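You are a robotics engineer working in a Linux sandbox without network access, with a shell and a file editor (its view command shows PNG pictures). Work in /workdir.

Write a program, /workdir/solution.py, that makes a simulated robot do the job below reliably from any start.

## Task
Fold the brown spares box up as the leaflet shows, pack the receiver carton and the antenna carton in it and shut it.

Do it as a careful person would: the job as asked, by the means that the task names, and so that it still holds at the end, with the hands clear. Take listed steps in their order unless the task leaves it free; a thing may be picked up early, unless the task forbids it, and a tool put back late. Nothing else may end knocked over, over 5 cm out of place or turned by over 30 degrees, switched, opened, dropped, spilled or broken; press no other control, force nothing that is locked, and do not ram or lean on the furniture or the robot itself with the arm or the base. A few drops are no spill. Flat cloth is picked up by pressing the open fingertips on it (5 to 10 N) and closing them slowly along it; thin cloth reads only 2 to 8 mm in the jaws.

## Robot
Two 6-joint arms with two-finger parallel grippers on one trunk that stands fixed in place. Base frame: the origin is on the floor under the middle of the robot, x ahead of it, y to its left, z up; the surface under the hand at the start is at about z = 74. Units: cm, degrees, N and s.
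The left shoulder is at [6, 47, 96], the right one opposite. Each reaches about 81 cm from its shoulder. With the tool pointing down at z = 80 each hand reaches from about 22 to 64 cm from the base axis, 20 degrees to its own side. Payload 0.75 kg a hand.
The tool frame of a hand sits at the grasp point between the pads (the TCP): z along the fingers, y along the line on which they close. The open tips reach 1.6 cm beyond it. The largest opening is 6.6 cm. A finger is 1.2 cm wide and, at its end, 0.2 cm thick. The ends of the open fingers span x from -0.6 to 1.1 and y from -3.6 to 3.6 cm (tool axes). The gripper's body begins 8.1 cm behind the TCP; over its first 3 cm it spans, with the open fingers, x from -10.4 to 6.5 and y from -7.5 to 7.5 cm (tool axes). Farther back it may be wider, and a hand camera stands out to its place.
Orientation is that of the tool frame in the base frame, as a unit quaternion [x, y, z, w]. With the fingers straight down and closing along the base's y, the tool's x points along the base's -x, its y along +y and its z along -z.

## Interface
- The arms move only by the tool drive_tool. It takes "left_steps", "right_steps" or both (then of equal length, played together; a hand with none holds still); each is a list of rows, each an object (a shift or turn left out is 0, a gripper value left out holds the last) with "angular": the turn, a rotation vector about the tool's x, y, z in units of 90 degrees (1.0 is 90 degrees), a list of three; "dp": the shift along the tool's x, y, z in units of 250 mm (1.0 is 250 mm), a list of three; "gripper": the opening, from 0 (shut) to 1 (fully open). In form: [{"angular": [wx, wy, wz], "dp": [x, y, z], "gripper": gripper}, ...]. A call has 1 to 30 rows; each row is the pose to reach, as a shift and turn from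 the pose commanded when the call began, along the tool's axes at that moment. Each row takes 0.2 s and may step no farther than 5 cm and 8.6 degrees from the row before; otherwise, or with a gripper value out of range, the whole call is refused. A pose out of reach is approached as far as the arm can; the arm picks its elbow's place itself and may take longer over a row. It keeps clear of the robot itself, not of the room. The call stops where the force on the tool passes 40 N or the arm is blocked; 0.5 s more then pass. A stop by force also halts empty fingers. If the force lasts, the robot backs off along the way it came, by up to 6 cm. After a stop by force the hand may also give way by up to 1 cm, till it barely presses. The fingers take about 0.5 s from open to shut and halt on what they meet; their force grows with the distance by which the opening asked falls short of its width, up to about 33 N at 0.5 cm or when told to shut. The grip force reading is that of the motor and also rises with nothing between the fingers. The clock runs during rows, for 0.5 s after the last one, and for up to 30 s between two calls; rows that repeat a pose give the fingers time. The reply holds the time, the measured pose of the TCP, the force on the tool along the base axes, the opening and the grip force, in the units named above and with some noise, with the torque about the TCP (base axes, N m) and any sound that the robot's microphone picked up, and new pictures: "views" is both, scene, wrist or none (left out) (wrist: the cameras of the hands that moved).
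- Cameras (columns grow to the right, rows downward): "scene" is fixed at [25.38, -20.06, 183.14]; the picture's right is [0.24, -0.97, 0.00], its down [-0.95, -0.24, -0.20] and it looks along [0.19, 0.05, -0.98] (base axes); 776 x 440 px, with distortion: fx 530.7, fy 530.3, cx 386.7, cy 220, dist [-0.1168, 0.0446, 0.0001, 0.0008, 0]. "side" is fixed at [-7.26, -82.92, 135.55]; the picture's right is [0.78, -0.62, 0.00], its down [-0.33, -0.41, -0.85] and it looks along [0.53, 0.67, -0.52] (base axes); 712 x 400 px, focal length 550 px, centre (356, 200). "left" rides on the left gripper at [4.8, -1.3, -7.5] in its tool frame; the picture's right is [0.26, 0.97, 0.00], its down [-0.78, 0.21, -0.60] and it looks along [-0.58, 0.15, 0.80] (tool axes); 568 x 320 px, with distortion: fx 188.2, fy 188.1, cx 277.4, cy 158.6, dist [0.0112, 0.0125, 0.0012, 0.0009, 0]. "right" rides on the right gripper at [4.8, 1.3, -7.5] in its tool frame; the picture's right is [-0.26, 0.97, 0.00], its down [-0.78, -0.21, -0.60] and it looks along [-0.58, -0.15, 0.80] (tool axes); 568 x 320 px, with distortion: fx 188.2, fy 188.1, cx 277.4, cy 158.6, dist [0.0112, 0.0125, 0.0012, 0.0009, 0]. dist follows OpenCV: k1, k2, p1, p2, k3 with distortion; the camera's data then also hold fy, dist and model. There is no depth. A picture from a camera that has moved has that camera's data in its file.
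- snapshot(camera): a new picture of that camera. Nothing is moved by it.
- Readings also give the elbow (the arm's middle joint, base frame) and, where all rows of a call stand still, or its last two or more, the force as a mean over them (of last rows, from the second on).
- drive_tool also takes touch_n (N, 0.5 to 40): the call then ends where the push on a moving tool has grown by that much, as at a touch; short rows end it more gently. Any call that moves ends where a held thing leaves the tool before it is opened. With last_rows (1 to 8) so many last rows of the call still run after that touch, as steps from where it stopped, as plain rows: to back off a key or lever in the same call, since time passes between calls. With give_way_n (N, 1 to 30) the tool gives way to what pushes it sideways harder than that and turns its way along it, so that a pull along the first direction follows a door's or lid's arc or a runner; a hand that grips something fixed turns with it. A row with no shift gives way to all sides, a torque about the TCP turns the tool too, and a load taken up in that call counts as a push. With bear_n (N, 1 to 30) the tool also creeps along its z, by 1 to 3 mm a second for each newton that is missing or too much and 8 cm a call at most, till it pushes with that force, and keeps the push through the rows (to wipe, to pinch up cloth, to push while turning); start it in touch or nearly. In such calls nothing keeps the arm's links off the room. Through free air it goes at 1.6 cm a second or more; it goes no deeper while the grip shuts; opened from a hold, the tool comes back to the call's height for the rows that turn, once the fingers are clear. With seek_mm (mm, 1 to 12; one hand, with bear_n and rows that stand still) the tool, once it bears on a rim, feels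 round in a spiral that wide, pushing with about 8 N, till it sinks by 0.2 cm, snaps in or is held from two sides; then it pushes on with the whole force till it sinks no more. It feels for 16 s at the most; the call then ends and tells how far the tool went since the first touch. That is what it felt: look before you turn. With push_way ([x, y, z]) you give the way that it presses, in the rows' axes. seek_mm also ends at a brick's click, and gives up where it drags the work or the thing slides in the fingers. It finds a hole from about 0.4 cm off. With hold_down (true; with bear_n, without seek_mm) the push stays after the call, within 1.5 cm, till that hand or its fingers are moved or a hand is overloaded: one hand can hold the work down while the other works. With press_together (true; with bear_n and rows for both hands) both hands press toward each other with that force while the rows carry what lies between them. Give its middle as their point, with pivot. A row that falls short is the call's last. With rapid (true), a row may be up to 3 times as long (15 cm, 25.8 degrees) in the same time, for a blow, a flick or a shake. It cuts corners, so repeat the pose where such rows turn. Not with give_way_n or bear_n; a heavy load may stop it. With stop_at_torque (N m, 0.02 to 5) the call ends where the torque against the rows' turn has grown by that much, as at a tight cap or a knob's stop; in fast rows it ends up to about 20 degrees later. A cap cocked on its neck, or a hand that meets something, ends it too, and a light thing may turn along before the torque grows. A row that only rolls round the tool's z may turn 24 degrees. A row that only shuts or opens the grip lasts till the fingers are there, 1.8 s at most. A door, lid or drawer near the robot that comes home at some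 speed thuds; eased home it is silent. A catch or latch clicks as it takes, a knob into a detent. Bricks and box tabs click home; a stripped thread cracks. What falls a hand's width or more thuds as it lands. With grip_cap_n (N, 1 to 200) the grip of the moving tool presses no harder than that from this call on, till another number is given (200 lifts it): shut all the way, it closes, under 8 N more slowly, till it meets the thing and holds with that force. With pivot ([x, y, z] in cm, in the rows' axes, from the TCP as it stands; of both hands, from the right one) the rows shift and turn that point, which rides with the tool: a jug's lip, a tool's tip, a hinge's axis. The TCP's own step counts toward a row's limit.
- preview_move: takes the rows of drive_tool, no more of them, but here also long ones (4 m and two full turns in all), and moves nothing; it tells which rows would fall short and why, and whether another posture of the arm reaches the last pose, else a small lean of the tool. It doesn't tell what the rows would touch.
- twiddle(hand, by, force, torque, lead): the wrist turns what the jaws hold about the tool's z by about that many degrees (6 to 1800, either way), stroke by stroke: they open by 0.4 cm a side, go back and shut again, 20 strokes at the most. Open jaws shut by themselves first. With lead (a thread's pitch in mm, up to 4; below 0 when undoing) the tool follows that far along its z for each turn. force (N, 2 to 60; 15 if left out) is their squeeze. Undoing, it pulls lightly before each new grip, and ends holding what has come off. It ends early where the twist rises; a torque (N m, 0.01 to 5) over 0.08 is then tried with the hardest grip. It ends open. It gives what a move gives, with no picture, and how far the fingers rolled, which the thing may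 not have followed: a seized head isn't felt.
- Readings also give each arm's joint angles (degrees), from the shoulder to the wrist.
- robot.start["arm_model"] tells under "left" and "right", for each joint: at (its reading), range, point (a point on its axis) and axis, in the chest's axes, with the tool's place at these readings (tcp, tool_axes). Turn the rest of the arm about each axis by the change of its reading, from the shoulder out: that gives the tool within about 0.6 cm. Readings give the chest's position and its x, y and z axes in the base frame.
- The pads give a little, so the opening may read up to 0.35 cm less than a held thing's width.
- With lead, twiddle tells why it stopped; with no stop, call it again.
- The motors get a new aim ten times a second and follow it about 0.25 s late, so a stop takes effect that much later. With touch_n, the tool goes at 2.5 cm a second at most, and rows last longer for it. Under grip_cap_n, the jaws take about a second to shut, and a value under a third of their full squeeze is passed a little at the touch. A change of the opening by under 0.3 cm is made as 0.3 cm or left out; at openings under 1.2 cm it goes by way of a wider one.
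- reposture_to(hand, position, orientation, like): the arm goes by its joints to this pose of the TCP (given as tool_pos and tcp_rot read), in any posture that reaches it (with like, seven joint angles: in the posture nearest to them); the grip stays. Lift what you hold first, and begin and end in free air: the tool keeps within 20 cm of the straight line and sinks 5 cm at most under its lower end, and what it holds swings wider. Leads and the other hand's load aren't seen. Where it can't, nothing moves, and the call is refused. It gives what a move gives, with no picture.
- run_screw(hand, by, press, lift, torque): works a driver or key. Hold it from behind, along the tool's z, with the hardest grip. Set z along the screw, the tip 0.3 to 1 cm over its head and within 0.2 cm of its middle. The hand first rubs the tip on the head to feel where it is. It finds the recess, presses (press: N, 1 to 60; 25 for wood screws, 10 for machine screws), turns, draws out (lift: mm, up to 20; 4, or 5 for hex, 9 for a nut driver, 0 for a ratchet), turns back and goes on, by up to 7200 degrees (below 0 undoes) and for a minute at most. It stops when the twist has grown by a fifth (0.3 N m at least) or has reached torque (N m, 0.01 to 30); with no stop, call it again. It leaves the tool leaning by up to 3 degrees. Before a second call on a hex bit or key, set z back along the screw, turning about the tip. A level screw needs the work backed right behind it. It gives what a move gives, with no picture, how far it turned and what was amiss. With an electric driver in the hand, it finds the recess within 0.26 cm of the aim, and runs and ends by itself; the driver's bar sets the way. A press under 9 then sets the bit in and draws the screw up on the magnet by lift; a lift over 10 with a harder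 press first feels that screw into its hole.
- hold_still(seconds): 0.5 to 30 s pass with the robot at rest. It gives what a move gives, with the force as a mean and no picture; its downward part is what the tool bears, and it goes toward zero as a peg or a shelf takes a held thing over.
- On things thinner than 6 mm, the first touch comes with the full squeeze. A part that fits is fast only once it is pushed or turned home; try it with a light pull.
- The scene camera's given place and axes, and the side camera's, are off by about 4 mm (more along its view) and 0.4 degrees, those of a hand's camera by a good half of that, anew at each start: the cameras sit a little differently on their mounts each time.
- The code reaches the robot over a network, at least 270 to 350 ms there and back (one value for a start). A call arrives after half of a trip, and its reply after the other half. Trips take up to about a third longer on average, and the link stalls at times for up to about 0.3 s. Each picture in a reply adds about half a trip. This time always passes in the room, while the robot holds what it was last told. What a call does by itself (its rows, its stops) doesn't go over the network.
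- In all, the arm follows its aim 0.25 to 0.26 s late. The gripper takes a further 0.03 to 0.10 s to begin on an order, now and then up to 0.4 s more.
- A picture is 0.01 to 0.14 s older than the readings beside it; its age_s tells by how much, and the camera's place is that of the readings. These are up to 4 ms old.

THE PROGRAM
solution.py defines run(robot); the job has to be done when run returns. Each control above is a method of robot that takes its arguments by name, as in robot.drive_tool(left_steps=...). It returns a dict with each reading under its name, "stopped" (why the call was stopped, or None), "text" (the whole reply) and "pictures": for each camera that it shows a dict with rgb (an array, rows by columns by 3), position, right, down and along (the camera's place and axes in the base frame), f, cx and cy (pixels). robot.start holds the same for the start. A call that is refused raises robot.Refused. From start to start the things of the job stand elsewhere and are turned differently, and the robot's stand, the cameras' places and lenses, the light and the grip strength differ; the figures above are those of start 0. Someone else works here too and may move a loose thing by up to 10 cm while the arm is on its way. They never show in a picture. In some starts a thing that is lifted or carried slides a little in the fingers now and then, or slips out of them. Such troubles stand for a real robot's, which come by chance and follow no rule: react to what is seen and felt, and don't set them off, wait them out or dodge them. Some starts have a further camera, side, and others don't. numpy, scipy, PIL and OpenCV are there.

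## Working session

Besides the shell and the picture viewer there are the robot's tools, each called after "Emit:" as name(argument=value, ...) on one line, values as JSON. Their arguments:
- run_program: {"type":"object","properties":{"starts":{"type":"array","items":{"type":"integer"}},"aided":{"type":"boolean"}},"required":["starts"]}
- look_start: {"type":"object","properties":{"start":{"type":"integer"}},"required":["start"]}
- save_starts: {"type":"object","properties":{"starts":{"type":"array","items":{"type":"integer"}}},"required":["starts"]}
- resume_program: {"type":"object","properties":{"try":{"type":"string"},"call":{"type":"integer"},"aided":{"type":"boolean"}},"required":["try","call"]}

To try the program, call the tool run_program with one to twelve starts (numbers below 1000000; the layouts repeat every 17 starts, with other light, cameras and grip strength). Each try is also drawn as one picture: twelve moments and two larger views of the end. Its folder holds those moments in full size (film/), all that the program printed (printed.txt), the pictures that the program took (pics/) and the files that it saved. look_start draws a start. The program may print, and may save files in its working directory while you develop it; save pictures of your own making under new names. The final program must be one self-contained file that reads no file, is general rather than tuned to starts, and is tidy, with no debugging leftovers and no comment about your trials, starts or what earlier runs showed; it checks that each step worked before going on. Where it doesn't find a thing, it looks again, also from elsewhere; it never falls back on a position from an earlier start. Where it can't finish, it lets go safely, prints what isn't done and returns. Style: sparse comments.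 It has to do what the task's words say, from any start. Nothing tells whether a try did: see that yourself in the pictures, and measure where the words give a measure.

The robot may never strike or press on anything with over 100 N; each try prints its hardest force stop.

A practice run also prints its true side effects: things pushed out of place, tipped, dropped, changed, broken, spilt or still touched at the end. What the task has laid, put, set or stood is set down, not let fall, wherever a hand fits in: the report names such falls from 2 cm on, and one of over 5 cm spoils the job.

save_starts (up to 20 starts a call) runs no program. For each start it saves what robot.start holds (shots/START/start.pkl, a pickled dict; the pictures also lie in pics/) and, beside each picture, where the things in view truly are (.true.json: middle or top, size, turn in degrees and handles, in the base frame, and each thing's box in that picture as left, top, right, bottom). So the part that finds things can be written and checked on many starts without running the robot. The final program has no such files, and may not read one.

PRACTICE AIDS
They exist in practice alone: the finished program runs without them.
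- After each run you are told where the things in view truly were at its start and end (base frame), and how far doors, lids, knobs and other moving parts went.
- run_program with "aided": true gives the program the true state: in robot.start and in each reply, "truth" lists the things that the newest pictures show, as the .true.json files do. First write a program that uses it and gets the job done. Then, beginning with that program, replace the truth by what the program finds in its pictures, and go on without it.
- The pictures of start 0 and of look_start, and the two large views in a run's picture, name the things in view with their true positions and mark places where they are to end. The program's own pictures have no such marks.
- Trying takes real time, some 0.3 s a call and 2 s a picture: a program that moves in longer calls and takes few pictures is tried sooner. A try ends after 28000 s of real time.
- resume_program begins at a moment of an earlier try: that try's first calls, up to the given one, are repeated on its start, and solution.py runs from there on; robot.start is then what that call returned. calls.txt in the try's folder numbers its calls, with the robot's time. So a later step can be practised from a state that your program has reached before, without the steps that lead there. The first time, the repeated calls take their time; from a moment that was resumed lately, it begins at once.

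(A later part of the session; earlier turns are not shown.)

```bash
cd /workdir; cat dev/job.py
```

```text
WORK_X, SIDES_Y, FRONT_Y, LID_Y = 38.5, -8, 1, 8
SPOTS = {'receiver': 53, 'antenna': 43}
LOW, HIGH = 2.6, 8.6
GRIP_X = -4
SEATS = {'receiver': 3.1, 'antenna': -2.8}
LID_STATES = [dict(back=a, lid=b, flap=57) for a in (0, 15, 30, 45) for b in (0, 15, 30)]
LID_STATES += [dict(back=a, lid=b, flap=c) for a in (83, 89) for b in range(50, 95, 4) for c in (0, 18, 35, 50, 62) if c <= 9 * (90 - b)]
LID_STATES += [dict(back=89, lid=b, flap=92) for b in range(74, 95, 4)]
def nearest_yaw(yaw, to): return (yaw - to + 90) % 180 - 90 + to
def spring_back(angle): return 0.64 * angle - 8.8
def front_point(a, b, c, d=4.4):
    """A point on the outer face of the inner wall, d from its crease, with the three front creases at a, b and c."""
    P = np.array([0, -8.7, CARD / 2])
    for r, t in ((5.68, a), (0.72, a + b), (d, a + b + c), (CARD / 2, a + b + c - 90)): P += r * np.array([0, -cd(t), sd(t)])
    return P
def lid_point(a, b=0, d=16.34, c=0, r=0):
    """A point on the outer face of the lid (d along it) or its flap (r), with the back, lid and flap creases at a, b and c."""
    P = np.array([0, 8.65, CARD / 2])
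    for length, t in ((5.71, a), (d, a + b), (r, a + b + c), (CARD / 2, a + b + c - 90)): P += length * np.array([0, cd(t), sd(t)])
    return P
def guesses(crease):
    pairs = [dict(back=a, lid=b) for a in range(0, 91, 15) for b in range(0, 91, 15)]
    return [{crease: a} for a in range(0, 91, 10)] + pairs * (crease == 'lid')
class Job:
    def __init__(s, robot):
        s.B = Bot(robot); s.eyes = Eyes(s.B); s.L, s.R = Hand(s, 'left'), Hand(s, 'right')
        s.box = s.edge = s.sight = s.carried = None; s.cartons = {}; s.tries = 0
    @property
    def inner_x(s): return max(34, s.edge + 10)
    def park(s): s.L.park(); s.R.park()
    def survey(s):
        """Pictures of the table: first the scene camera's, then the hands' from above."""
        s.park(); yield s.eyes.take('scene')
        for H, y in (s.L, 20), (s.R, -20):
            H.travel(np.array([30, y, 105.]), DOWN); view = s.eyes.take(H.h); H.park(); yield view
    def locate(s):
        """Finds the box near its last place, else anywhere, else with the hands' cameras."""
        searches = [(s.box, 13, 14)] * bool(s.box) + [(Blank(50, -10, 180, s.box and s.box.fold), 35, 180)]; best = 0.3, None
        for view in s.survey():
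            s.edge = s.edge or table_edge(view); s.sight = Sight(view, s.edge)
            for search in searches:
                box, score = s.sight.find(*search); score *= 1 if view.cam == 'scene' else 0.4
                if score > best[0]: best = score, box
                if score > 0.45: break
            s.score = best[0] #D
            if best[1]: return best[1]
        raise Stopped('the box is not in sight')
    def look(s, *creases):
        """Finds the box, and checks these creases against the picture."""
        box = s.locate()
        for _ in range(3):
            s.box = box
            for k in creases: box = likeliest([s.sight], box, guesses(k), 15)
            if box is s.box: break
            box = s.sight.find(box, 2, 2)[0]
        s.B.log[-1][2]['box'] = vars(s.box.folded({})); tell(s, f'look {s.score:.2f} ' + ' '.join(f'{nick(k)}:{s.box.fold.get(k, 0):.0f}' for k in creases if len(creases) < 5)) #D
    def confirm(s):
        """Before the first touch: is the box still where it was seen?"""
        if any(force.any() for _, _, force in s.B.aim.values()): return
        sight = Sight(s.eyes.take('scene'), s.edge)
        dbg(f'  [{len(s.B.log) - 1}] confirm {sight.find(s.box, 12, 6)[1]:.2f} {sight.shifted(s.box, 0.75)[0]:.2f}') #D
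        if sight.find(s.box, 12, 6)[1] > sight.shifted(s.box, 0.75)[0] + 0.12: raise Stopped('the box was moved')
    def angle(s, k): return s.box.fold.get(k, 0)
    def expect(s, creases, angle):
        """Looks whether the creases have come to rest at about this angle."""
        s.box.fold.update(dict.fromkeys(creases, angle)); s.look(*creases)
        if min(map(s.angle, creases)) < 45: raise Stopped('the card did not stay folded')
    def recover(s):
        if s.carried: s.put_back()
        for H in s.R, s.L, s.R:
            with suppress(Stopped): H.let_go(); H.park()
        s.park()
    def calibrate(s, every):
        before = s.box; views = []
        poses = [(jaw, x, y, *tilt) for jaw, x, y in ((TO_FRONT, 0, 10), (AHEAD, 4, 12), (TO_LID, 0, 4)) for tilt in ((-22, 0, 10), (22, -22, 15), (0, 25, 12))]
        for H in (s.R, s.L):
            for jaw, x, y, ax, ay, z in poses[::every]:
                for shift in range(0, 33, 2):
                    p, R, o = H.at((x, y - 12 * (H is s.L), z), lean(ax, ay - 15 * (H is s.L), jaw), grip=OPEN)
                    p[:2] += shift * unit(SH[H.h][:2] + [20, 0] - p[:2]); p[0] = max(p[0], 31)
                    if s.B.reaches(H.h, p, R):
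                        H.travel(p, R, o, z=90); views.append(s.eyes.take(H.h)); break
            H.park()
        s.look()
        if np.linalg.norm(s.box.c - before.c) > 0.5 or abs(s.box.yaw - before.yaw) > 1.5: raise Stopped('the box was moved')
        view = s.eyes.take('scene'); s.box = s.eyes.calibrate([view] + views, s.box); s.edge = table_edge(view)
        dbg('  edge', s.edge, 'dense', s.box.local(Sight(view, s.edge).find(s.box, 2, 2)[0].c)) #D
        tell(s, 'calibrated') #D
    def find_carton(s, name):
        sure = 0.7 if name == 'receiver' else 0.55; found = []
        for view in s.survey():
            c, score = search_carton(view, name, s.box); found.append((score, len(found), c))
            dbg(f'[{len(s.B.log) - 1}] {view.cam} {name} {c.x:.1f} {c.y:.1f} {c.yaw} {score:.2f}') #D
            if score > sure: break
        score, _, c = max(found)
        if score < sure - 0.2: raise Stopped(f'the {name} carton is not in sight')
        s.cartons[name] = c
    def approach(s, name):
        """Brings the left hand over a carton that it can grip; gives the carton's place."""
        R = lean(0, 0); grippable = lambda c: s.L.on(c).reaches((0, 0, 0.6), R)
        for _ in range(6):
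            if name not in s.cartons: s.find_carton(name)
            c = s.cartons.pop(name); boxed = s.box.holds(c.c); x, y, _ = c.c - SH['left']
            c.yaw = nearest_yaw(c.yaw, 180 + np.degrees(np.arctan2(y, x)))
            if not grippable(c):
                goals = [Blank(*(c.c + far * unit([34, 30, TABLE] - c.c))[:2], c.yaw) for far in range(2, 14)]
                s.drag(c, next((b for a, b in zip(goals, goals[1:]) if grippable(a)), goals[-1]).c); continue
            if boxed and np.linalg.norm(c.c - s.box.c) > 3.6:
                s.R.hold((0, 11.5, CARD), lean(0, 25)); s.drag(c, s.box.c); continue
            s.L.travel(*s.L.on(c).at((3.5, 0, 9), R, grip=CARTONS[name][1] + 1.4)); view = s.eyes.take('left')
            seen, score = search_carton(view, name, s.box, c)
            t = true_state(s.B.last)[2].get(name + ' carton'); dbg(f'[{len(s.B.log) - 1}] hover {name} {seen.x:.1f} {seen.y:.1f} {seen.yaw} {score:.2f}', t and (t['centre'], t['yaw'] % 180)) #D
            if score < 0.42: continue
            seen.yaw = nearest_yaw(seen.yaw, c.yaw)
            if np.linalg.norm(seen.c - c.c) > 2 or abs(seen.yaw - c.yaw) > 20: s.cartons[name] = seen
            elif not boxed and (other := neighbour(view, name, s.box, seen)): s.drag(seen, seen.c + 3 * unit(seen.c - other.c))
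            else: return seen
        raise Stopped(f'the {name} carton does not stay put')
    def fetch(s, name):
        """Takes a carton by its long sides with the left hand and lifts it clear."""
        c = s.approach(name); H = s.L.on(c); R = lean(0, 0); floor = CARD * s.box.holds(c.c)
        H.go(H.at((0, 0, 7), R), H.at((0, 0, 3.2), R), v=2, hold=1, free=True)
        H.go(H.at((0, 0, 2.4), R), v=0.7, hold=2, free=True)
        H.go(H.at((0, 0, floor + 0.45), R), v=0.7, hold=2)
        if H.tip()[2] > floor + 1.2: raise Stopped(f'a finger came down on the {name} carton')
        H.go(H.at((0, 0, floor + 0.45), R, grip=0), hold=5, grip_cap_n=15)
        peek(s, H.h, f'gripped {H.w} {H.squeeze} {H.tip()}') #D
        s.carried = name; s.carry(c, HIGH if floor else LOW)
        return c
    def carry(s, place, height):
        """Moves the held carton level to above this place, and checks that it is still held."""
        H = s.L.on(place); name = s.carried
        try:
            H.go(H.at((0, 0, height), lean(0, 0)), v=2.5 if height > 2 else 1, hold=2, carry=True, free=True)
        finally:
            if abs(H.w - CARTONS[name][1]) > 0.6: s.carried = None
        if not s.carried: raise Stopped(f'the {name} carton is not in the jaws')
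    def drag(s, c, goal):
        """Slides a carton that can't be gripped where it lies."""
        H = s.L.on(Blank(c.x, c.y, 180)); way = H.thing.local(goal); ori = lambda a: rot(np.cross(Z, way), a) @ lean(0, 0)
        tilt = next((a for a in range(0, 50, 5) if all(H.reaches((0, 0, z), ori(a)) for z in (THICK, 9))), 50)
        H.hold((0, 0, THICK), ori(tilt), 0, 5)
        H.go(H.at(H.tip() + way, ori(max(tilt - 15, 0)), F=-5 * Z), v=1, hold=2, free=True); H.lift()
    def set_down(s, place, floor):
        H = s.L.on(place); R = lean(0, 0); P = np.array([0, 0, floor + 0.45]); name = s.carried
        s.carry(place, floor + 1.25); s.carried = None
        H.go(H.at(P - 0.15 * Z, R), v=0.4, hold=1)
        peek(s, H.h, f'down {H.w} {H.squeeze} {H.tip()}') #D
        H.go(H.at(P, R, grip=CARTONS[name][1] + 0.7), hold=3)
        H.go(H.at(P + 2 * Z, R), v=0.7, grip_cap_n=200); H.go(H.at(P + 9 * Z, R), v=2, hold=1, free=True)
        s.cartons[name] = place
    def put_back(s):
        """Carries the held carton to its spot beside the work."""
        x, y, z = s.B.pose('left')[0]; spot = Blank(max(30, s.edge + 8.5), SPOTS[s.carried], 180)
        height = HIGH if z > TABLE + 6 or s.box.holds([x, y, TABLE]) else LOW
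        for place in Blank(x, y, 180), Blank(spot.x, y, 180), spot: s.carry(place, height)
        s.set_down(spot, 0)
    def put_aside(s, name):
        s.fetch(name); s.put_back()
    def slide(s, x, y):
        """Draws the box over the table under the right hand; the left one helps out where the right one can't reach it."""
        for _ in range(4):
            way = s.box.local([x, y, TABLE])
            if np.linalg.norm(way) < 1.2: break
            holds = [(s.R, (0, 3, CARD), lean(0, 10)), (s.L, (0, -1.5, CARD), lean(0, -10)), (s.R, (0, 3, CARD) + 4 * unit(way), lean(0, 10))]
            H, P, R = next((hold for hold in holds if hold[0].reaches(*hold[1:], 0)), holds[-1])
            H.hold(P, R, 1.5, 8)
            P = H.tip(); s.box.x, s.box.y = x, (y if H is s.R else max(y, 0))
            for _ in range(2): H.go(H.at(P, R, F=-8 * Z), v=1.2, hold=2, free=True)
            s.look()
    def place_box(s, x, y):
        s.slide(x, y)
        for _ in range(3):
            if abs(s.box.yaw % 360 - 180) < 6: break
            s.square(); s.slide(x, y)
    def lay_out(s):
        s.look(); s.place_box(s.inner_x, SIDES_Y)
    def square(s):
        """Turns the box square under two fingers."""
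        b = s.box; inward = lambda y: (-np.clip(28 - b.W(0, y, 0)[0], 0, 6), y, CARD)
        if s.angle('front') > 45: grips = [(s.L, (0, -1.5, CARD), lean(0, -10), 5), (s.R, inward(22), lean(0, 10), 10)]
        else: grips = [(s.L, inward(-17), lean(0, -15), 6), (s.R, inward(11.5), lean(0, 10), 9)]
        for H, P, R, force in grips: H.hold(P, R, 1.5, force)
        steps = [Blank(b.x, b.y, a) for a in np.linspace(b.yaw % 360, 180, 8)]
        ways = {H.h: [H.on(b).at(H.tip(), R, F=-force * Z, n=2) for b in steps] for H, P, R, force in grips}
        s.B.go(**ways, hold=2, free=True)
        for _ in range(2): s.B.go(**{h: way[-1:] for h, way in ways.items()}, hold=1, free=True)
        s.box = steps[-1].folded(b.fold); s.look()
    def pinch(s, H, edge, out, jaws, span, top=42):
        """Starts a crease: grips the panel between its edge and the card beyond the crease, and rolls it up."""
        out = np.array([*out, 0.]); axis = np.cross(out, Z); w = min(span + 0.9, OPEN)
        start = np.array([*edge, CARD]) - (w - 0.3) * out; N = -19 * Z - 4 * out
        level = -np.degrees(0.33 / w) - 0.5 * s.tries; ori = lambda a: rot(axis, level + a) @ lean(0, 0, jaw)
        for jaw in jaws:
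            if all(H.reaches(start + 3 * out, ori(a), 0) for a in (0, top)): break
        k = np.sign(np.dot(out[:2], jaw))
        H.travel(*H.at(start + 7 * Z, ori(0), -k, grip=w))
        peek(s, H.h, f'hover {jaw}') #D
        H.land(start, ori(0), -k, 19); P = H.tip(-k)
        T = [] #D
        for _ in range(6):
            T.append(H.torque @ axis) #D
            if H.torque @ axis < -0.3: break
            level += 0.6; H.go(H.at(P, ori(0), -k, F=-19 * Z), hold=1); P[2] = H.tip(-k)[2]
        H.go(H.at(P, ori(0), -k, w - 0.35, grip=w - 1.05, F=N), hold=4, grip_cap_n=11)
        log = [P - start, H.w, H.squeeze]; dbg('  torque', np.array(T)) #D
        for a in np.arange(6, top + 1, 6):
            P[2] = H.tip(-k)[2]
            H.go(H.at(P, ori(a), -k, H.w, grip=w - 1.4 if a == 30 else None, F=N), w=3, hold=1, grip_cap_n=11 if a < 24 else 8)
            log.append((H.w, H.squeeze)) #D
            if H.squeeze < 1.5: break
        peek(s, H.h, f'rolled {H.tip(-k) - start} {log}') #D
        P = H.tip(-k)
        H.go(H.at(P, ori(a), -k, F=-3 * Z, n=3), H.at(P + 0.6 * Z, ori(a), -k, grip=OPEN, n=2), hold=1)
        H.go(H.at(P + 3 * Z - out, ori(a - 10), -k), H.at(P + 7 * Z, ori(0), -k), v=1.5, grip_cap_n=200)
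        if a < 36: raise Stopped('the card slipped out of the pinch')
    def side(s, u):
        s.place_box(s.inner_x if u < 0 else WORK_X, SIDES_Y)
        if s.angle(('side', u)) < 25:
            s.pinch(s.R, (13.85 * u, 4), (u, 0), [TO_FRONT, TO_LID], 5.7); s.box.fold['side', u] = 19; s.look()
        H = s.R; k = -u; R = lean(0, 15, TO_LID); y = 3
        s.L.hold((0, -6, CARD), lean(0, -35, TO_FRONT), force=18)
        def way(a):
            r = 5.7 if a < 90 else 4.4; drop = 1.3 * (a < 90)
            return (u * (8.15 + r * cd(a) + .15 * sd(a)), y, 0.15 + r * sd(a) - .15 * cd(a) - drop)
        H.travel(*H.at((u * 14.6, y, 7), R, k, grip=OPEN))
        H.go(H.at((u * 14.6, y, 0.6), R, k), v=1.5, hold=2, free=True)
        H.go(H.at(way(17), R, k, F=-5 * u * X), v=.5, hold=2)
        H.go(*[H.at(way(a), R, k, F=-5 * u * X) for a in (30, 45, 60)], v=.6, hold=1)
        H.go(H.at(way(80), R, k), H.at(way(90), R, k), H.at(way(105), R, k), v=1, hold=1, free=True)
        peek(s, H.h, f'mid {H.tip(k) - way(105)}') #D
        H.go(H.at(way(120), R, k), v=1, hold=1, free=True)
        for _ in range(3): H.go(H.at(way(134), R, k), hold=2, free=True)
        s.B.call('hold_still', seconds=3)
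        peek(s, H.h, f'over {H.tip(k) - way(134)}') #D
        H.go(*[H.at(way(a), R, k) for a in (120, 105, 90)], H.at((u * 10.7, y, 4.8), R, k), H.at((u * 10.7, y, 8), R, k), v=1.5)
        s.expect([('side', u)], 74)
    def start_inner(s):
        s.place_box(WORK_X - 0.5, FRONT_Y)
< truncated lines 240-276 >
...'): s.seat_tabs()
        s.R.lift(6); s.R.park()
        for w in (2, 3, 5): H.go(H.at((GRIP_X, -9.4 + w / 2, 1.5), lean(0, 0), grip=w, n=2), hold=1)
        peek(s, H.h, f'open {H.w} {H.tip()} {H.squeeze}') #D
        H.lift(8)
        if not s.B.heard('click'): raise Stopped('the tabs did not click')
        s.box.fold.update({('side', u): 89 for u in (1, -1)}, front=90, top=88, inner=92)
        s.box.fold.update({('ear', u, -1): 90 for u in (1, -1)}); s.expect(['front'], 90)
    def brace(s):
        """Holds both sides upright by drawing the back ears together under the right hand's fingers."""
        H = s.R; R = lean(0, 60, TO_FRONT); at = lambda z, **more: H.at((0, 4.2, z), R, **more)
        stroke = (5.6, 6.6, 3), (5.2, 6.6, 6), (4.9, 5.8, 7), (4.6, 5.0, 8), (4.3, 4.2, 10), (4.2, 3.5, 12), (4.1, 2.9, 13), (4.0, 2.5, 14)
        H.travel(*at(11, grip=OPEN)); H.go(at(7.5), v=0.7, hold=2, free=True)
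        peek(s, H.h, f'above {H.tip()}') #D
        H.go(*[at(z, grip=w, F=-f * Z, n=n) for z, w, f in stroke for n in (3, 2)], hold=1)
        peek(s, H.h, f'braced {H.tip()} {H.w} {H.squeeze}') #D
    def straddle(s, b, c, d, tilt, **more):
        """The left hand's pose with one fingertip on the inner wall and the other outside the upright front wall."""
        P = front_point(89.5, b, c, d)
        return s.L.at(P + GRIP_X * X, lean(0, -tilt), -1, grip=min((P[1] + 9.0) / cd(tilt), 6), **more)
    def roll(s):
        """Rolls the inner wall over the ears and squeezes it to the front wall."""
        H = s.L
        for pose in (50, 40, 2.8, 40), (72, 42, 2.8, 25), (85, 45, 3.4, 10), (88, 48, 4.4, 3), (88, 55, 5, 0):
            H.go(s.straddle(*pose, n=6), hold=1)
        peek(s, H.h, f'rolled {H.tip(-1) - front_point(89.5, *pose[:3])} {H.w} {H.squeeze}') #D
        for w in (3.6, 2.9, 2.2, 1.5, 0.9, 0, 0):
            H.go(H.at((GRIP_X, -8.85 + max(w, 1) / 2, 2), lean(0, 0), grip=w, n=2), hold=2)
        peek(s, H.h, f'shut {H.w} {H.tip()} {H.squeeze}') #D
        s.box = s.box.moved((H.tip()[1] + 8.35) * Y)
    def seat_tabs(s):
        """While the left hand keeps the wall shut and strokes it downward, the right hand presses on its top till the tabs click."""
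        L, H = s.L, s.R.on(s.box); R = lean(36, 18, TO_FRONT); P = np.array([4.8, -8.1, 6.3])
        H.lift(5); H.travel(*H.at(P + Z - 8 * R[:, 2], R, grip=0)); H.land(P, R, force=8); P, Q = H.tip(), L.tip()
        peek(s, H.h, f'landed {P} {Q}') #D
        for force in 18, 24, 28, 28:
            L.go(L.at(Q, lean(0, 0), grip=0, w=1), hold=3, grip_cap_n=8)
            s.B.go(left=[L.at(Q - 0.5 * Z, lean(0, 0), F=-12 * Z)], right=[H.at(P, R, F=-force * Z)], hold=6)
            peek(s, H.h, f'pressed {H.tip()} {s.B.last["right_wrist_force"]} {L.tip()} {s.B.last["left_wrist_force"]} {L.squeeze}') #D
            if s.B.heard('click'): break
            L.go(L.at(L.tip(), lean(0, 0), grip=0, w=1), hold=3, grip_cap_n=200); Q = L.tip()
            peek(s, L.h, f'squeezed {L.w} {L.squeeze}') #D
        H.lift(1); H.back_off(8)
    def steady(s): s.L.hold((0, -7.3, 6.0), lean(0, -50), 0, 11)
    def square_ears(s):
        s.steady()
        for u in (1, -1): s.ear(s.R, u, 1, 55, 162)
        s.expect([('ear', u, 1) for u in (1, -1)], 89)
    def start_flap(s):
        s.place_box(s.inner_x, LID_Y)
        s.pinch(s.R, (0, 35.6), (0, 1), [AHEAD], 4.9); s.box.fold['flap'] = 21; s.look()
    def back(s):
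        """Raises the back wall by the flap, pulling the lid taut so that its own crease stays straight, and lays it down again."""
        if s.tries: s.place_box(s.inner_x, LID_Y); s.square_ears()
        if s.tries > 1:
            with suppress(Stopped): s.start_flap()
        H = s.R; R = lean(0, 50); before = s.box.c; s.L.hold((0, -0.5, CARD), lean(0, -20), 0, 13)
        under = lambda a, **more: H.at(lid_point(a, 3, c=22, r=3), R, -1, **more)
        taut = lambda a, pull=3, **more: H.at(lid_point(a, 0, c=22, r=3), lean(0, min(50, 68 - a)), F=pull * (cd(a) * Y + sd(a) * Z), **more)
        H.travel(*H.at((0, 37, 7), R, -1, grip=5)); H.go(H.at((0, 37, 0.7), R, -1), v=1.5, hold=2, free=True)
        H.go(H.at((0, 34, 0.7), R, -1), under(5), v=1.2, hold=1, free=True)
        H.go(taut(12, 0, grip=0, n=5), hold=4)
        H.go(*map(taut, (14, 20, 26, 32, 38)), v=1.2, hold=1)
        peek(s, 'scene', f'taut {H.w} {H.squeeze} {H.tip() - lid_point(38, 0, c=22, r=3)} {s.B.last["right_wrist_force"]}') #D
        H.go(taut(38, 0), under(40, grip=OPEN), hold=1)
        H.go(*map(under, range(48, 97, 8)), v=2, hold=1, free=True)
        seen = likeliest([Sight(s.eyes.take('scene'), s.edge)], s.box, [dict(back=88, lid=12), dict(back=14, lid=80), dict(back=0, lid=0)])
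        tell(s, f"up {seen.fold.get('back')}") #D
        H.go(*map(under, range(88, 23, -8)), v=2.5, hold=1, free=True)
        P = H.tip(-1); H.go(H.at(P + 7 * Y, R, -1), H.at(P + 7 * Y + 12 * Z, R, -1, grip=0))
        R = lean(0, 0); inside = lambda a: lid_point(a, 0, 8) + 0.3 * Z
        H.go(H.at(inside(45) + 14 * Z, R), H.at(inside(45) + 4 * Z, R), *[H.at(inside(a), R) for a in (45, 30, 15, 6)], v=2, hold=1, free=True)
        H.land(inside(0), R, force=6); H.lift(12); s.look()
        if np.linalg.norm(s.box.c - before) > 3: raise Stopped('the tray slid away')
        if seen.fold.get('back') != 88: raise Stopped('the back wall did not rise')
    def over(s, hinge, out, jaw, top, tilt, span=4.9):
        H = s.R; out = np.array([*out, 0.]); k = np.sign(np.dot(out[:2], jaw)); R = lean(0, tilt, jaw); hinge = np.array([*hinge, 0.15])
        def way(a):
            r = span if a < 90 else span - 1.1
            return hinge + (r * cd(a) + .15 * sd(a)) * out + (r * sd(a) - .15 * cd(a) - 1.1 * (a < 90) + 0.3 * (a < 20)) * Z
        P = hinge + (span + 0.8) * out
        H.travel(*H.at(P + 7 * Z, R, k, grip=OPEN))
        H.go(H.at(P + 0.45 * Z, R, k), v=1.5, hold=2, free=True)
        H.go(H.at(way(17), R, k, F=-5 * out), v=.5, hold=2)
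        H.go(*[H.at(way(a), R, k, F=-5 * out) for a in (30, 45, 60)], v=.6, hold=1)
        H.go(*[H.at(way(a), R, k) for a in np.arange(80, top - 4, 12)], v=1, hold=1, free=True)
        for _ in range(2): H.go(H.at(way(top), R, k), hold=2, free=True)
        peek(s, H.h, f'over {H.tip(k) - way(top)}') #D
        H.go(*[H.at(way(a), R, k) for a in np.arange(top - 15, spring_back(top) - 16, -15)], v=1.5)
        H.go(H.at(H.tip(k) + 0.7 * out, R, k), H.at(H.tip(k) + 0.7 * out + 5 * Z, R, k), v=1.5)
    def hold_lid(s): s.L.hold((0, 16.5, CARD), lean(0, -31, TO_FRONT), force=18)
    def wing(s, u):
        s.place_box(s.inner_x if u < 0 else WORK_X, LID_Y)
        if s.angle(('wing', u)) < 25:
            s.pinch(s.R, (12.6 * u, 24), (u, 0), [TO_FRONT, TO_LID][::-u], 4.9); s.box.fold['wing', u] = 20; s.look()
        s.hold_lid(); s.over((7.7 * u, 24), (u, 0), TO_LID, 160, 15); s.expect([('wing', u)], 91)
    def flap(s):
        if s.angle('flap') < 10 and s.tries > 1: s.start_flap()
        s.hold_lid(); s.over((0, 30.7), (0, 1), AHEAD, 107, 0)
        s.R.go(s.R.at((0, 40, 9), lean(0, 0)), hold=2)
        close = Sight(s.eyes.take('right'), s.edge); s.box.fold['flap'] = 55; s.look()
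        fits = [(close.misfit(s.box.moved(d * Y).folded({'flap': a})), a) for a in (0, 20, 45, 50, 55) for d in (-0.4, 0, 0.4)]
        s.box.fold['flap'] = min(fits)[1]
        tell(s, f"flap {s.angle('flap')} {np.int32(np.min(np.reshape(fits, (5, 3, 2))[..., 0], 1) - min(fits)[0])}") #D
        if s.angle('flap') < 40: raise Stopped('the flap did not stay folded')
    def seated(s, name):
        for view in s.survey():
            c, score = search_carton(view, name, s.box, s.box.moved(SEATS[name] * Y), 2)
            t = true_state(s.B.last)[2].get(name + ' carton'); dbg(f'  [{len(s.B.log) - 1}] carton', view.cam, s.box.local(c.c), c.yaw, round(score, 2), t and (s.box.local(t['centre']), round(t['yaw'] - s.box.yaw), t['tilt'])) #D
            if score > 0.45 and abs(nearest_yaw(c.yaw, s.box.yaw) - s.box.yaw) < 25: return True
    def pack(s, name):
        at = lambda y: s.box.moved(y * Y); seat = SEATS[name]
        if s.tries and s.seated(name): return
        if not s.box.holds(s.fetch(name).c):
            s.carry(at(-16), LOW); s.confirm(); s.carry(at(-16), HIGH)
        s.carry(at(seat), HIGH); s.set_down(at(seat), CARD); s.look(); del s.cartons[name]
        if not s.seated(name): raise Stopped(f'the {name} carton is not in its place')
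    def rear(s):
        """Lifts the lid by its flap till the back wall stands, and lets it down to where it now rests."""
        H = s.R; R = lean(0, 50); way = lambda t: H.at(lid_point(min(t, 90), max(t - 90, 3), c=62, r=2), R, 1)
        H.travel(*H.at((0, 36, 7), R, 1, grip=0)); H.go(H.at((0, 35, 1.5), R, 1), v=1.5, hold=2, free=True)
        H.go(*map(way, range(0, 33, 8)), v=1.2, hold=1, free=True)
        H.go(*map(way, range(40, 105, 8)), v=2, hold=2, free=True)
        peek(s, 'scene', 'up') #D
        H.go(*map(way, range(96, 19, -8)), v=2, hold=1, free=True)
        peek(s, 'scene', 'rest') #D
    def take_lid(s):
        """Raises the lid from behind, and cups its crease: one fingertip on the lid, the other behind the back wall."""
        H = s.R; way = lambda a, b, d, tilt=55, **more: H.at(lid_point(a, b, d), lean(0, tilt), 1, **more)
        if s.angle('back') > 60:
            H.travel(*s.cup(28, [0, 3, 2])); H.go(s.cup(28, [0, 2, 0]), s.cup(28), v=.4, hold=2, free=True)
            return
        s.steady()
        if s.angle('back') + s.angle('lid') < 35: s.rear()
        else: H.travel(*way(22, 0, 19, grip=0))
        H.go(way(16, 0, 18), way(16, 0, 13), v=2, hold=1, free=True)
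        H.go(*[way(a, a / 6, 12.5) for a in range(20, 91, 10)], v=2, hold=1, free=True)
        peek(s, 'scene', 'up') #D
        H.go(way(90, 28, 10, 45), way(90, 32, 5.2, 35), v=1.5, hold=1, free=True)
        peek(s, 'scene', 'bent') #D
        H.go(s.cup(50), s.cup(40), s.cup(28), v=.4, hold=2, free=True)
        s.L.lift(1); s.L.go(s.L.at((0, -13.5, 7.8), lean(0, -45)), v=1.5); s.L.go(s.horn(-15, 8.6), hold=2, free=True)
    def cup(s, gap, shift=0, **more):
        """The right hand's pose that holds the back wall upright and the lid open by so many degrees."""
        P = lid_point(89, 91 - gap, 5.2)
        return s.R.at(P + shift, lean(0, 35), 1, grip=min((8.95 - P[1]) / cd(35), OPEN), **more)
    def horn(s, y, z, **more):
        """The left hand's pose in which the back of one finger stands upright, like a shoehorn."""
        return s.L.at((0, y, z), lean(0, -24), -1, grip=3.6, **more)
    def watch_lid(s, doubt=24):
        """Measures the box's place together with the angles of its lid and flap; tells whether the flap is inside."""
        sight = Sight(s.eyes.take('scene'), s.edge)
        boxes = [Blank(*sight.shifted(b, 2)[1:], b.fold) for b in map(s.box.folded, LID_STATES)]
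        fits = [sight.misfit(b) + doubt * (b.fold['flap'] > 90) for b in boxes]
        s.box = sight.find(boxes[np.argmin(fits)], 2, 2)[0]
        s.B.log[-1][2]['box'] = vars(s.box.folded({})); tell(s, f"watch {s.angle('back')} {s.angle('lid')} {s.angle('flap')} in by {min(fits[:-6]) - min(fits[-6:]):.0f}") #D
        return s.angle('flap') > 90
    def tuck(s, again):
        """One left finger bends the flap's edge in behind the front wall, and the right hand presses the lid down past it."""
        L, R, horn = s.L, s.R, s.horn
        R.go(s.cup(24), v=.3, hold=2, free=True)
        if s.watch_lid(24 if again else 200): return True
        if s.angle('back') < 60: raise Stopped('the lid slipped off the finger')
        s.B.go(left=[horn(-12, 9.2)], right=[s.cup(24)], v=1, hold=2, free=True)
        L.go(horn(-10.9, 9.2), horn(-9.9, 8.4), horn(-8.7, 7.8), horn(-6.3, 7.5, F=2 * Y), v=.5, hold=2)
        peek(s, 'scene', f'horn {L.tip(-1)}') #D
        for force in range(6, 19, 3):
            s.B.go(left=[horn(-6.9, 6.8)], right=[s.cup(22, F=-force * Z)], v=.15, df=1, hold=2)
            peek(s, 'scene', f'in {force} {L.tip(-1)} {R.tip(1)}') #D
            if R.tip(1)[2] < 7.15: break
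        L.go(horn(-9.5, 7.3), v=.5); L.go(horn(-17, 8.6), v=2)
        return s.watch_lid()
    def shut(s):
        L, R = s.L, s.R; T = lean(0, -15)
        if not (s.tries and s.watch_lid()):
            if s.angle('back') > 60: L.travel(*s.horn(-17, 8.6))
            s.take_lid()
            if not any(map(s.tuck, range(3))): raise Stopped('the flap did not go in')
        L.travel(*L.at((0, -14, 14), T, grip=0)); L.go(L.at((0, -6, 11), T), hold=1, free=True)
        L.go(L.at((0, -6.3, 6.0), T, F=-2 * Z), v=.3, hold=3)
        peek(s, 'scene', f'shut {L.tip()}') #D
        if R.tip()[2] < 12: R.lift(1.5); R.go(R.at(R.tip() + [0, 3, 4], lean(0, 35), grip=OPEN))
        R.park(); L.lift(5); L.park(); s.B.call('hold_still', seconds=3)
        if not s.watch_lid() or s.angle('lid') < 85: raise Stopped('the lid sprang open')
    def steps(s):
        return [('find the blank', s.look), ('learn the arms\' errors', s.calibrate, 2),
                ('put the receiver carton aside', s.put_aside, 'receiver'), ('put the antenna carton aside', s.put_aside, 'antenna'),
                ('lay the blank square', s.lay_out), ('learn the arms\' errors', s.calibrate, 1),
                ('fold the far side up', s.side, -1), ('fold the near side up', s.side, 1), ('start the inner wall', s.start_inner),
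                ('fold the back ears in', s.ears, 1), ('fold the front ears in', s.ears, -1), ('roll the front wall over', s.front),
                ('square the back ears', s.square_ears), ('start the flap', s.start_flap),
                ('fold the back wall up', s.back), ('fold the far wing in', s.wing, -1), ('fold the near wing in', s.wing, 1), ('fold the flap in', s.flap),
                ('pack the receiver carton', s.pack, 'receiver'), ('pack the antenna carton', s.pack, 'antenna'), ('shut the lid', s.shut)]
    def attempt(s, what, step, *args):
        for s.tries in range(4):
            try:
                if s.tries:
                    s.recover(); s.look(*[k for k in PANELS if k not in ('base', 'top', 'flap')])
                    dbg('  believed', {nick(k): a for k, a in s.box.fold.items()}) #D
                step(*args)
                return True
            except Stopped as why:
                print(f'Trouble ({what}): {why}')
                dbg(f'!! [{len(s.B.log) - 1}] {why}'); peek(s, 'scene') #D
        return False
def run(robot):
    job = Job(robot); steps = job.steps()
    first = unstash(job) #D
    for i, step in enumerate(steps):
        if i < first: continue #D
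        stash(job, i); dbg(f'== [{len(job.B.log) - 1}] {step[0]}'); job.B.save() #D
        if not job.attempt(*step):
            print('Not done:', ', '.join(what for what, *_ in steps[i:]))
            try: job.recover()
            except Stopped as why: print('The hands could not be parked:', why)
            break
        if i == LAST: break #D
    job.B.save() #D
```

```bash
cd /workdir; sed -n 236,282p dev/job.py
```

```text
        H.go(*[H.at(way(a), R, k) for a in (120, 105, 90)], H.at((u * 10.7, y, 4.8), R, k), H.at((u * 10.7, y, 8), R, k), v=1.5)
        s.expect([('side', u)], 74)
    def start_inner(s):
        s.place_box(WORK_X - 0.5, FRONT_Y)
        s.pinch(s.L, (0, -20.6), (0, -1), [AHEAD], 5.7); s.box.fold['inner'] = 15; s.look()
    def ear(s, H, u, v, start, top):
        side = 89 if start else 74; R = lean(-u * max(0, (top - 150) + (side - 85)), 40 * v, (v, 0))
        def way(a, off=0.45, t=0.9):
            r = np.interp(a, [90, 148], [5.2, 4.6])
            e = r * cd(a) + off * sd(a); n = r * sd(a) - off * cd(a)
            return np.array([u * (8.15 + t * cd(side) - n * sd(side)), v * (8.35 + e), max(1.1, 0.15 + t * sd(side) + n * cd(side))])
        P = way(start, 2.6 if start else 3.3 + 0.3 * u); first = lean(-12 * u, 40 * v, (v, 0))
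        H.travel(*H.at(P - 7 * first[:, 2], first, grip=0)); H.go(H.at(P, first), v=1.5, hold=1, free=True)
        H.go(*[H.at(way(a), R if a else first) for a in range(start, top - 10, 15)], v=1, hold=1, free=True)
        H.go(H.at(way(top), R), hold=3, free=True)
        peek(s, H.h, f'ear {H.tip() - way(top)}') #D
        H.go(*[H.at(way(a), R) for a in (145, 130, 115, 100, 85, 70)], H.at(way(70) + 6 * Z, R), v=1.5)
    def ears(s, v):
        if v > 0: H = s.R; s.L.hold((0, -4, CARD), lean(0, -35))
        else: H = s.L; s.R.hold((0, 11.5, CARD), lean(0, 25))
        for u in (1, -1):
            if s.angle(('ear', u, v)) < 60: s.ear(H, u, v, 0, 146)
        s.expect([('ear', u, v) for u in (1, -1)], 79)
    def raise_front(s):
        H = s.L; k = -1; way = lambda *angles: front_point(*angles) + 3 * X; R = lean(0, -50)
        s.R.hold((0, 3, CARD), lean(0, 25, TO_LID), 0, 12)
        H.travel(*H.at((3, -22, 7), R, k, grip=0)); H.go(H.at((3, -22, 0.7), R, k), v=1.5, hold=2, free=True)
        H.go(H.at((3, -19.3, 0.7), R, k), *[H.at(way(*a), R, k) for a in ((15, 3, 20), (30, 4, 22), (45, 5, 23), (65, 6, 24), (82, 6, 24))], v=.8, hold=1, free=True)
        peek(s, H.h, 'up') #D
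        H.go(*[H.at(way(*a), R, k) for a in ((65, 3, 18), (45, 0, 14), (30, 0, 14))], v=1.5, hold=1, free=True)
        s.R.lift(8); s.box.fold.update(front=39, inner=16)
        peek(s, H.h, 'rest') #D
    def front(s):
        H = s.L; R = lean(0, -42); way = lambda *angles, **more: H.at(front_point(*angles, 2.8) + GRIP_X * X, R, -1, **more)
        if s.angle('inner') > 45: raise Stopped('the inner wall is bent out of shape')
        s.raise_front(); s.brace()
        H.go(way(30, 0, 14, grip=0), way(42, 0, 14), way(55, 3, 18), way(62, 4, 20, grip=6, n=8), way(75, 6, 24, w=6), way(89, 9, 28, w=6), v=.8, hold=1, free=True)
        peek(s, H.h, 'up') #D
        H.go(way(90, 25, 36, n=6), hold=1)
        s.box.fold.update(front=40, top=25, inner=90); s.roll()
        if not s.B.heard('click'): s.seat_tabs()
        s.R.lift(6); s.R.park()
        for w in (2, 3, 5): H.go(H.at((GRIP_X, -9.4 + w / 2, 1.5), lean(0, 0), grip=w, n=2), hold=1)
        peek(s, H.h, f'open {H.w} {H.tip()} {H.squeeze}') #D
        H.lift(8)
        if not s.B.heard('click'): raise Stopped('the tabs did not click')
        s.box.fold.update({('side', u): 89 for u in (1, -1)}, front=90, top=88, inner=92)
```

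```bash
cd /workdir; cat dev/base.py dev/kin.py dev/bot.py dev/hand.py dev/aid.py
```

```text
import numpy as np, pickle, glob, re
from contextlib import suppress
from scipy.spatial.transform import Rotation as Rot, Slerp
np.set_printoptions(precision=2, suppress=True, linewidth=170)
SH = {'left': np.array([6., 47, 96]), 'right': np.array([6., -47, 96])}
def unit(v):
    v = np.asarray(v, float); return v / np.linalg.norm(v)
def rz(a): return Rot.from_euler('z', a, degrees=True).as_matrix()
def rot(ax, a): return Rot.from_rotvec(unit(ax) * np.radians(a)).as_matrix()
def frame(z, y):
    z = unit(z); y = unit(np.asarray(y, float) - np.dot(y, z) * z)
    return np.column_stack([np.cross(y, z), y, z])
DOWN = frame([0, 0, -1], [0, 1, 0])
def turn(v): return Rot.from_rotvec(np.radians(v)).as_matrix()
def rvec(R): return np.degrees(Rot.from_matrix(R).as_rotvec())
X, Y, Z = np.eye(3)
def sd(a): return np.sin(np.radians(a))
def cd(a): return np.cos(np.radians(a))
def td(a): return np.tan(np.radians(a))
LIM = np.array([[-175, 175], [-104, 70], [2, 178], [-175, 175], [-105, 126], [-175, 175.]])
L1, L2, L3, BEND = 30.594, 30.0, 20.0, 11.31
def rx(a): return rot([1, 0, 0], a)
def ry(a): return rot([0, 1, 0], a)
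SGN = {'left': -1, 'right': 1}
FLANGE = np.array([[0, 0, 1.], [0, 1, 0], [-1, 0, 0]])
def fk(h, q, links=False):
    s = SGN[h]; W = rz(s * q[0])
    elbow = SH[h] + W @ ry(q[1] + BEND) @ [0, 0, L1]
    F = W @ ry(q[1] + q[2] - 90); wrist = elbow + F[:, 0] * L2
    R = F @ rx(s * q[3]) @ ry(q[4]) @ rx(s * q[5]) @ FLANGE
    return (elbow, wrist) if links else (wrist + R[:, 2] * L3, R)
def ik(h, p, R):
    s = SGN[h]; d = p - R[:, 2] * L3 - SH[h]; n = np.linalg.norm(d)
    az = np.degrees(np.arctan2(d[1], d[0])); n = min(n, L1 + L2 - 1e-6)
    a = np.degrees(np.arccos((L1 ** 2 + n * n - L2 ** 2) / (2 * L1 * n)))
    b = np.degrees(np.arccos((n * n - L1 ** 2 - L2 ** 2) / (2 * L1 * L2)))
    q1 = np.degrees(np.arctan2(np.hypot(d[0], d[1]), d[2])) - a - BEND; q2 = b + BEND
    M = (rz(az) @ ry(q1 + q2 - 90)).T @ R @ FLANGE.T
    q4 = np.degrees(np.arccos(np.clip(M[0, 0], -1, 1)))
    q3 = np.degrees(np.arctan2(M[1, 0], -M[2, 0])); q5 = np.degrees(np.arctan2(M[0, 1], M[0, 2]))
    return np.array([s * az, q1, q2, s * q3, q4, s * q5])
def true_pose(h, q, error):
    """The tool's pose at these readings; error holds six joint offsets and the shift of the arm's foot."""
    p, R = fk(h, q + error[:6])
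    return p + error[6:], R
def jac(h, q):
    p, R = fk(h, q); J = np.zeros((6, 6))
    for j in range(6):
        d = np.zeros(6); d[j] = 0.01
        p2, R2 = fk(h, q + d)
        J[:3, j] = (p2 - p) / 100 / np.radians(0.01); J[3:, j] = rvec(R2 @ R.T) / 0.01
    return J
PLAY = np.array([.2, .52, .46, .25, .12, .2])
STIFF = np.array([73, 250, 220, 75, 95, 16.])
DECK_X, DECK_Z = 18, 83.3
BODY = np.array([(x, u * y, z) for x, y, z in ((6.3, 2.5, -7), (3, 7.5, -8), (-3.5, 7.5, -8), (-11.8, 2.2, -9)) for u in (1, -1)])
class Stopped(Exception): pass
def toward(p0, R0, p, R):
    """As much of the way to the second pose as one row may go."""
    swing = rvec(R0.T @ R); part = 1 / max(1, np.linalg.norm(p - p0) / 4.95, np.linalg.norm(swing) / 8.5)
    return p0 + part * (p - p0), R0 @ turn(part * swing)
class Bot:
    """Moves the arms in true coordinates: joint errors, play and give are allowed for."""
    def __init__(s, robot):
        s.robot = robot; s.last = dict(robot.start); s.log = []; s.sounds = []
        s.dq = {h: np.zeros(9) for h in SH}
        s.side = {h: np.zeros(6) for h in SH}
        s.cmd, s.aim = {}, {}
        for h in SH: s.settle(h)
        s.keep('start', {}, robot.start)
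    def keep(s, name, args, r):
        d = {k: v for k, v in r.items() if k != 'pictures'}
        d['cams'] = {c: {k: v for k, v in p.items() if k != 'rgb'} for c, p in (r.get('pictures') or {}).items()}
        s.log.append((name, args, d, dict(s.cmd), dict(s.aim), dict(s.dq)))
    def save(s): pickle.dump(s.log, open('log.pkl', 'wb'))
    def read(s, h):
        return np.array(s.last[h + '_tool_pos'], float), Rot.from_quat(s.last[h + '_tcp_rot']).as_matrix()
    def pose(s, h): return true_pose(h, ik(h, *s.read(h)), s.dq[h])
    def joints(s, h, p, R): return ik(h, p - s.dq[h][6:], R) - s.dq[h][:6]
    def reaches(s, h, p, R, spare=1.0):
        q = s.joints(h, p, R); p, R = fk(h, q); body = p + BODY @ R.T
        clear = np.all((body[:, 0] > DECK_X + 0.8) | (body[:, 2] > DECK_Z + 0.8))
        return clear and np.linalg.norm(p - L3 * R[:, 2] - SH[h]) < 58.5 - spare and np.all((q > LIM[:, 0] + 4) & (q < LIM[:, 1] - 4))
    def settle(s, h): s.cmd[h] = s.read(h); s.aim[h] = s.pose(h) + (np.zeros(3),)
    def correct(s, h, dq):
        s.aim[h] = true_pose(h, s.joints(h, *s.aim[h][:2]), dq) + s.aim[h][2:]; s.dq[h] = dq
    def call(s, name, **kw):
        try: r = getattr(s.robot, name)(**kw)
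        except s.robot.Refused as why:
            for h in SH: s.settle(h)
            raise Stopped(why)
        s.last.update(r)
        s.sounds.append(r.get('heard') or '')
        s.keep(name, kw, r)
        return r
    def heard(s, word): return any(word in str(sound) for sound in s.sounds)
    def dense(s, h, way, v, w, df):
        p0, R0, F0 = s.aim[h]; out = []
        for p, R, *more in way:
            o = more[0] if more else {}
            p = np.asarray(p, float); rv = rvec(R0.T @ R); F = np.asarray(o.get('F', (0, 0, 0)), float)
            n = o.get('n') or max(1, int(np.ceil(max(np.linalg.norm(p - p0) / o.get('v', v), np.linalg.norm(rv) / w, np.linalg.norm(F - F0) / df))))
            for i in range(1, n + 1):
                out.append((p0 + (p - p0) * i / n, R0 @ Rot.from_rotvec(np.radians(rv) * i / n).as_matrix(), F0 + (F - F0) * i / n, o.get('g')))
            p0, R0, F0 = p, R, F
        return out
    def order(s, h, p, R, F):
        p0, R0, F0 = s.aim[h]; q0 = s.joints(h, p0, R0); q = s.joints(h, p, R); J = jac(h, q)[:3]
        dq = q - q0; dt = J.T @ (F - F0)
        s.side[h] = np.clip(s.side[h] + dq / 0.15 + np.degrees(dt / STIFF) / 0.3 * (np.abs(dq) < 0.1), -1, 1)
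        s.aim[h] = (p, R, F)
        return fk(h, q + PLAY * s.side[h] + np.degrees(J.T @ F / STIFF))
    def send(s, ways, **options):
        """Plays these rows in one call; gives the reply, and per hand the state after each row."""
        states = {h: [] for h in ways}
        for h, way in ways.items():
            p0, R0 = s.cmd[h]; rows = options[h + '_steps'] = []
            for p, R, F, grip in way:
                p, R = s.cmd[h] = toward(*s.cmd[h], *s.order(h, p, R, F))
                rows.append({'dp': (R0.T @ (p - p0) / 25).tolist(), 'angular': (rvec(R0.T @ R) / 90).tolist()})
                if grip is not None: rows[-1]['gripper'] = float(grip)
                states[h].append((s.cmd[h], s.aim[h], s.side[h]))
        return s.call('drive_tool', **options), states
    def resync(s, h, part):
        """Takes this part of the gap between aim and reading to be an error in the pose that is thought commanded."""
        s.cmd[h] = fk(h, ik(h, *s.cmd[h]) + part * (ik(h, *s.read(h)) - s.joints(h, *s.aim[h][:2])))
    def go(s, v=3.0, w=6.0, df=4.0, hold=0, left=None, right=None, free=False, carry=False, **options):
        ways = {h: s.dense(h, way, v, w, df) for h, way in (('left', left), ('right', right)) if way}
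        total = max(map(len, ways.values())) + hold; done = 0
        for way in ways.values(): way += [way[-1]] * (total - len(way))
        while done < total:
            r, states = s.send({h: way[done:done + 24] for h, way in ways.items()}, **options)
            odd = [l for l in r['text'].split('\n') if re.search('reach|sound|heard|click|thud', l)] #D
            if odd: dbg(f'  [{len(s.log) - 1}] NOTE', [l[:150] for l in odd]) #D
            short = re.findall(r'(left|right) hand out of reach.*?row (\d+)', r['text']); played = 24
            if r['stopped']:
                for h in ways: s.settle(h)
                if carry or 'left the tool' not in r['stopped']: raise Stopped(r['stopped'])
                played = int(re.search(r'row (\d+)', r['stopped'] + ' row 24')[1])
                dbg('  left the tool') #D
            elif short:
                played = int(short[0][1])
                for h in ways: s.cmd[h], s.aim[h], s.side[h] = states[h][played - 1]
                for h, _ in short:
                    s.resync(h, 1)
                    if np.linalg.norm(s.pose(h)[0] - s.aim[h][0]) > 5:
                        s.settle(h); raise Stopped(f'the way of the {h} arm is barred')
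            done += played
        for h in ways:
            if free and not short: s.resync(h, 0.8)
OPEN = 6.6
AHEAD, TO_FRONT, TO_LID = (0, -1), (1, 0), (-1, 0)
def lean(ax, ay, jaw=AHEAD): return frame([-td(ax), -td(ay), -1], [jaw[0], jaw[1], 0])
class Hand:
    """One hand, with places given for a fingertip (k: -1 or 1, 0 between them) in the frame of the box or another thing."""
    def __init__(s, job, h, thing=None): s.job, s.B, s.h, s.thing = job, job.B, h, thing
    def on(s, thing): return Hand(s.job, s.h, thing)
    @property
    def w(s): return s.B.last[s.h + '_grip_width']
    @property
    def squeeze(s): return s.B.last[s.h + '_grasp_force']
    @property
    def torque(s): return s.job.box.R.T @ s.B.last[s.h + '_ft_torque']
    def tip(s, k=0):
        p, R = s.B.pose(s.h)
        return (s.thing or s.job.box).local(p + R @ [0.4, k * s.w / 2, 1.6])
    def at(s, P, R, k=0, w=None, grip=None, F=(0, 0, 0), **o):
        box = s.thing or s.job.box; R = box.R @ R
        if grip is not None: o['g'] = grip / OPEN
        if w is None: w = s.w if grip is None else grip
        return box.W(*P) - R @ [0.4, k * w / 2, 1.6], R, {**o, 'F': box.R @ np.array(F, float)}
    def reaches(s, P, R, spare=1.0): return s.B.reaches(s.h, *s.at(P, R)[:2], spare)
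    def go(s, *way, **kw): return s.B.go(**{s.h: list(way)}, **kw)
    def travel(s, p, R, o={}, z=88):
        p0, R0, _ = s.B.aim[s.h]; up = lambda p: np.append(p[:2], max(p[2], z))
        qa, qb = ik(s.h, up(p0), R0), ik(s.h, up(p), R)
        n = int(max(np.linalg.norm(up(p) - up(p0)) / 3.5, np.abs(qb - qa).max() / 6.5)) + 1
        way = [(up(a), b, {'v': 4.4}) for a, b in (fk(s.h, q) for q in np.linspace(qa, qb, n + 1))]
        s.go((up(p0), R0), *way[:-1], (up(p), R, o), (p, R), w=7.5, hold=2, free=True)
    def land(s, P, R, k=0, force=2):
        if s.thing is None: s.job.confirm()
        s.go(s.at(np.add(P, 1.0 * Z), R, k), v=1, hold=2, free=True)
        s.go(s.at(np.add(P, 0.6 * Z), R, k), v=.2, hold=2, free=True)
        s.go(s.at(np.add(P, -0.3 * Z), R, k), v=.4, hold=1)
        s.B.aim[s.h] = s.B.pose(s.h) + (-3 * Z,)
        s.go(*[s.at(s.tip(k), R, k, F=-f * Z) for f in (3, force)], hold=1)
    def hold(s, P, R, w=1.5, force=15):
        s.travel(*s.at(np.add(P, 8 * Z), R, grip=w)); s.land(P, R, force=force)
    def lift(s, dz=2):
        p, R = s.B.pose(s.h); s.go((p, R), (p + dz * Z, s.B.aim[s.h][1]), v=1)
    def back_off(s, far):
        p, R = s.B.aim[s.h][:2]; s.go((p - far * R[:, 2], R), v=1.5, grip_cap_n=200)
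    def let_go(s):
        p, R = s.B.pose(s.h)
        if p[2] > 98: return
        s.go((p, R, {'g': 1} if s.w > 0.4 else {}), hold=4)
        s.lift(2); s.back_off(6)
    def park(s):
        home = np.array([28, 42 if s.h == 'left' else -46, 102.])
        if np.linalg.norm(s.B.aim[s.h][0] - home) < 1: return
        if s.B.aim[s.h][2].any(): s.lift()
        s.travel(home, DOWN)
SHORT = {'right side': ('side', 1), 'left side': ('side', -1), 'right front ear': ('ear', 1, -1), 'right back ear': ('ear', 1, 1), 'left front ear': ('ear', -1, -1), 'left back ear': ('ear', -1, 1),
         'front wall': 'front', 'wall top': 'top', 'inner wall': 'inner', 'back wall': 'back', 'lid': 'lid', 'right lid wing': ('wing', 1), 'left lid wing': ('wing', -1), 'lid flap': 'flap'}
def nick(k): return k[:3] if isinstance(k, str) else k[0][0].upper() + 'NF'[k[1] < 0] + ('' if len(k) < 3 else 'bf'[k[2] < 0])
def true_state(r):
    T = {t['name']: t for t in r.get('truth', [])}
    return T.get('brown spares box'), {SHORT[n[17:]]: t['now'] for n, t in T.items() if 'now' in t and n[17:] in SHORT}, T
STATE = None; LAST = None; STEPMAP = {}
def dbg(*a):
    with open('dbg.txt', 'a') as f: print(*a, file=f)
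def tell(J, tag=''):
    b, f, _ = true_state(J.B.last); e = ''
    if b:
        d = J.box.R.T @ (np.array(b['centre']) - J.box.c); e = f"({b['centre'][0]},{b['centre'][1]},{b['yaw'] % 360:.0f}) d({d[0]:.1f},{d[1]:.1f},{(b['yaw'] - J.box.yaw + 180) % 360 - 180:.0f})" + (f" t{b['tilt']}" if b['tilt'] else '')
    dbg(f'[{len(J.B.log)-1}]', tag, '|', e, ' '.join(f'{nick(k)}={f[k]:.0f}' for k in SHORT.values() if abs(f.get(k, 0)) > 1.5))
def peek(J, cam, tag=''):
    if not J.box or not J.B.last.get('truth'): return
    J.B.call('snapshot', camera=cam); J.B.log[-1][2]['box'] = vars(J.box.folded({})); tell(J, tag)
def stash(J, i):
    J.B.log[-1][2]['state'] = pickle.dumps((J.B.cmd, J.B.aim, J.B.dq, J.B.side, J.eyes.error, J.box and vars(J.box), J.edge, {k: vars(c) for k, c in J.cartons.items()}, i, J.eyes.gain))
def unstash(J):
    if not STATE: return 0
    i, state, last = STATE; J.B.log *= i + 1; J.B.last.update(last)
    J.B.cmd, J.B.aim, J.B.dq, J.B.side, J.eyes.error, b, J.edge, cs, i, *g = pickle.loads(state); J.eyes.gain = (g + [1])[0]; J.box = Blank(**b); J.cartons = {k: Blank(**c) for k, c in cs.items()}
    if len(J.B.dq['left']) == 6:
        for h in SH: J.B.dq[h] = np.append(J.B.dq[h], [0, 0, 0]); J.eyes.error[h] = np.append(J.eyes.error[h], [0, 0, 0])
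    if J.box.fold.get('front', 0) > 45: J.B.sounds.append('click')
    return i if len(STEPMAP) == 0 else STEPMAP[i]
```

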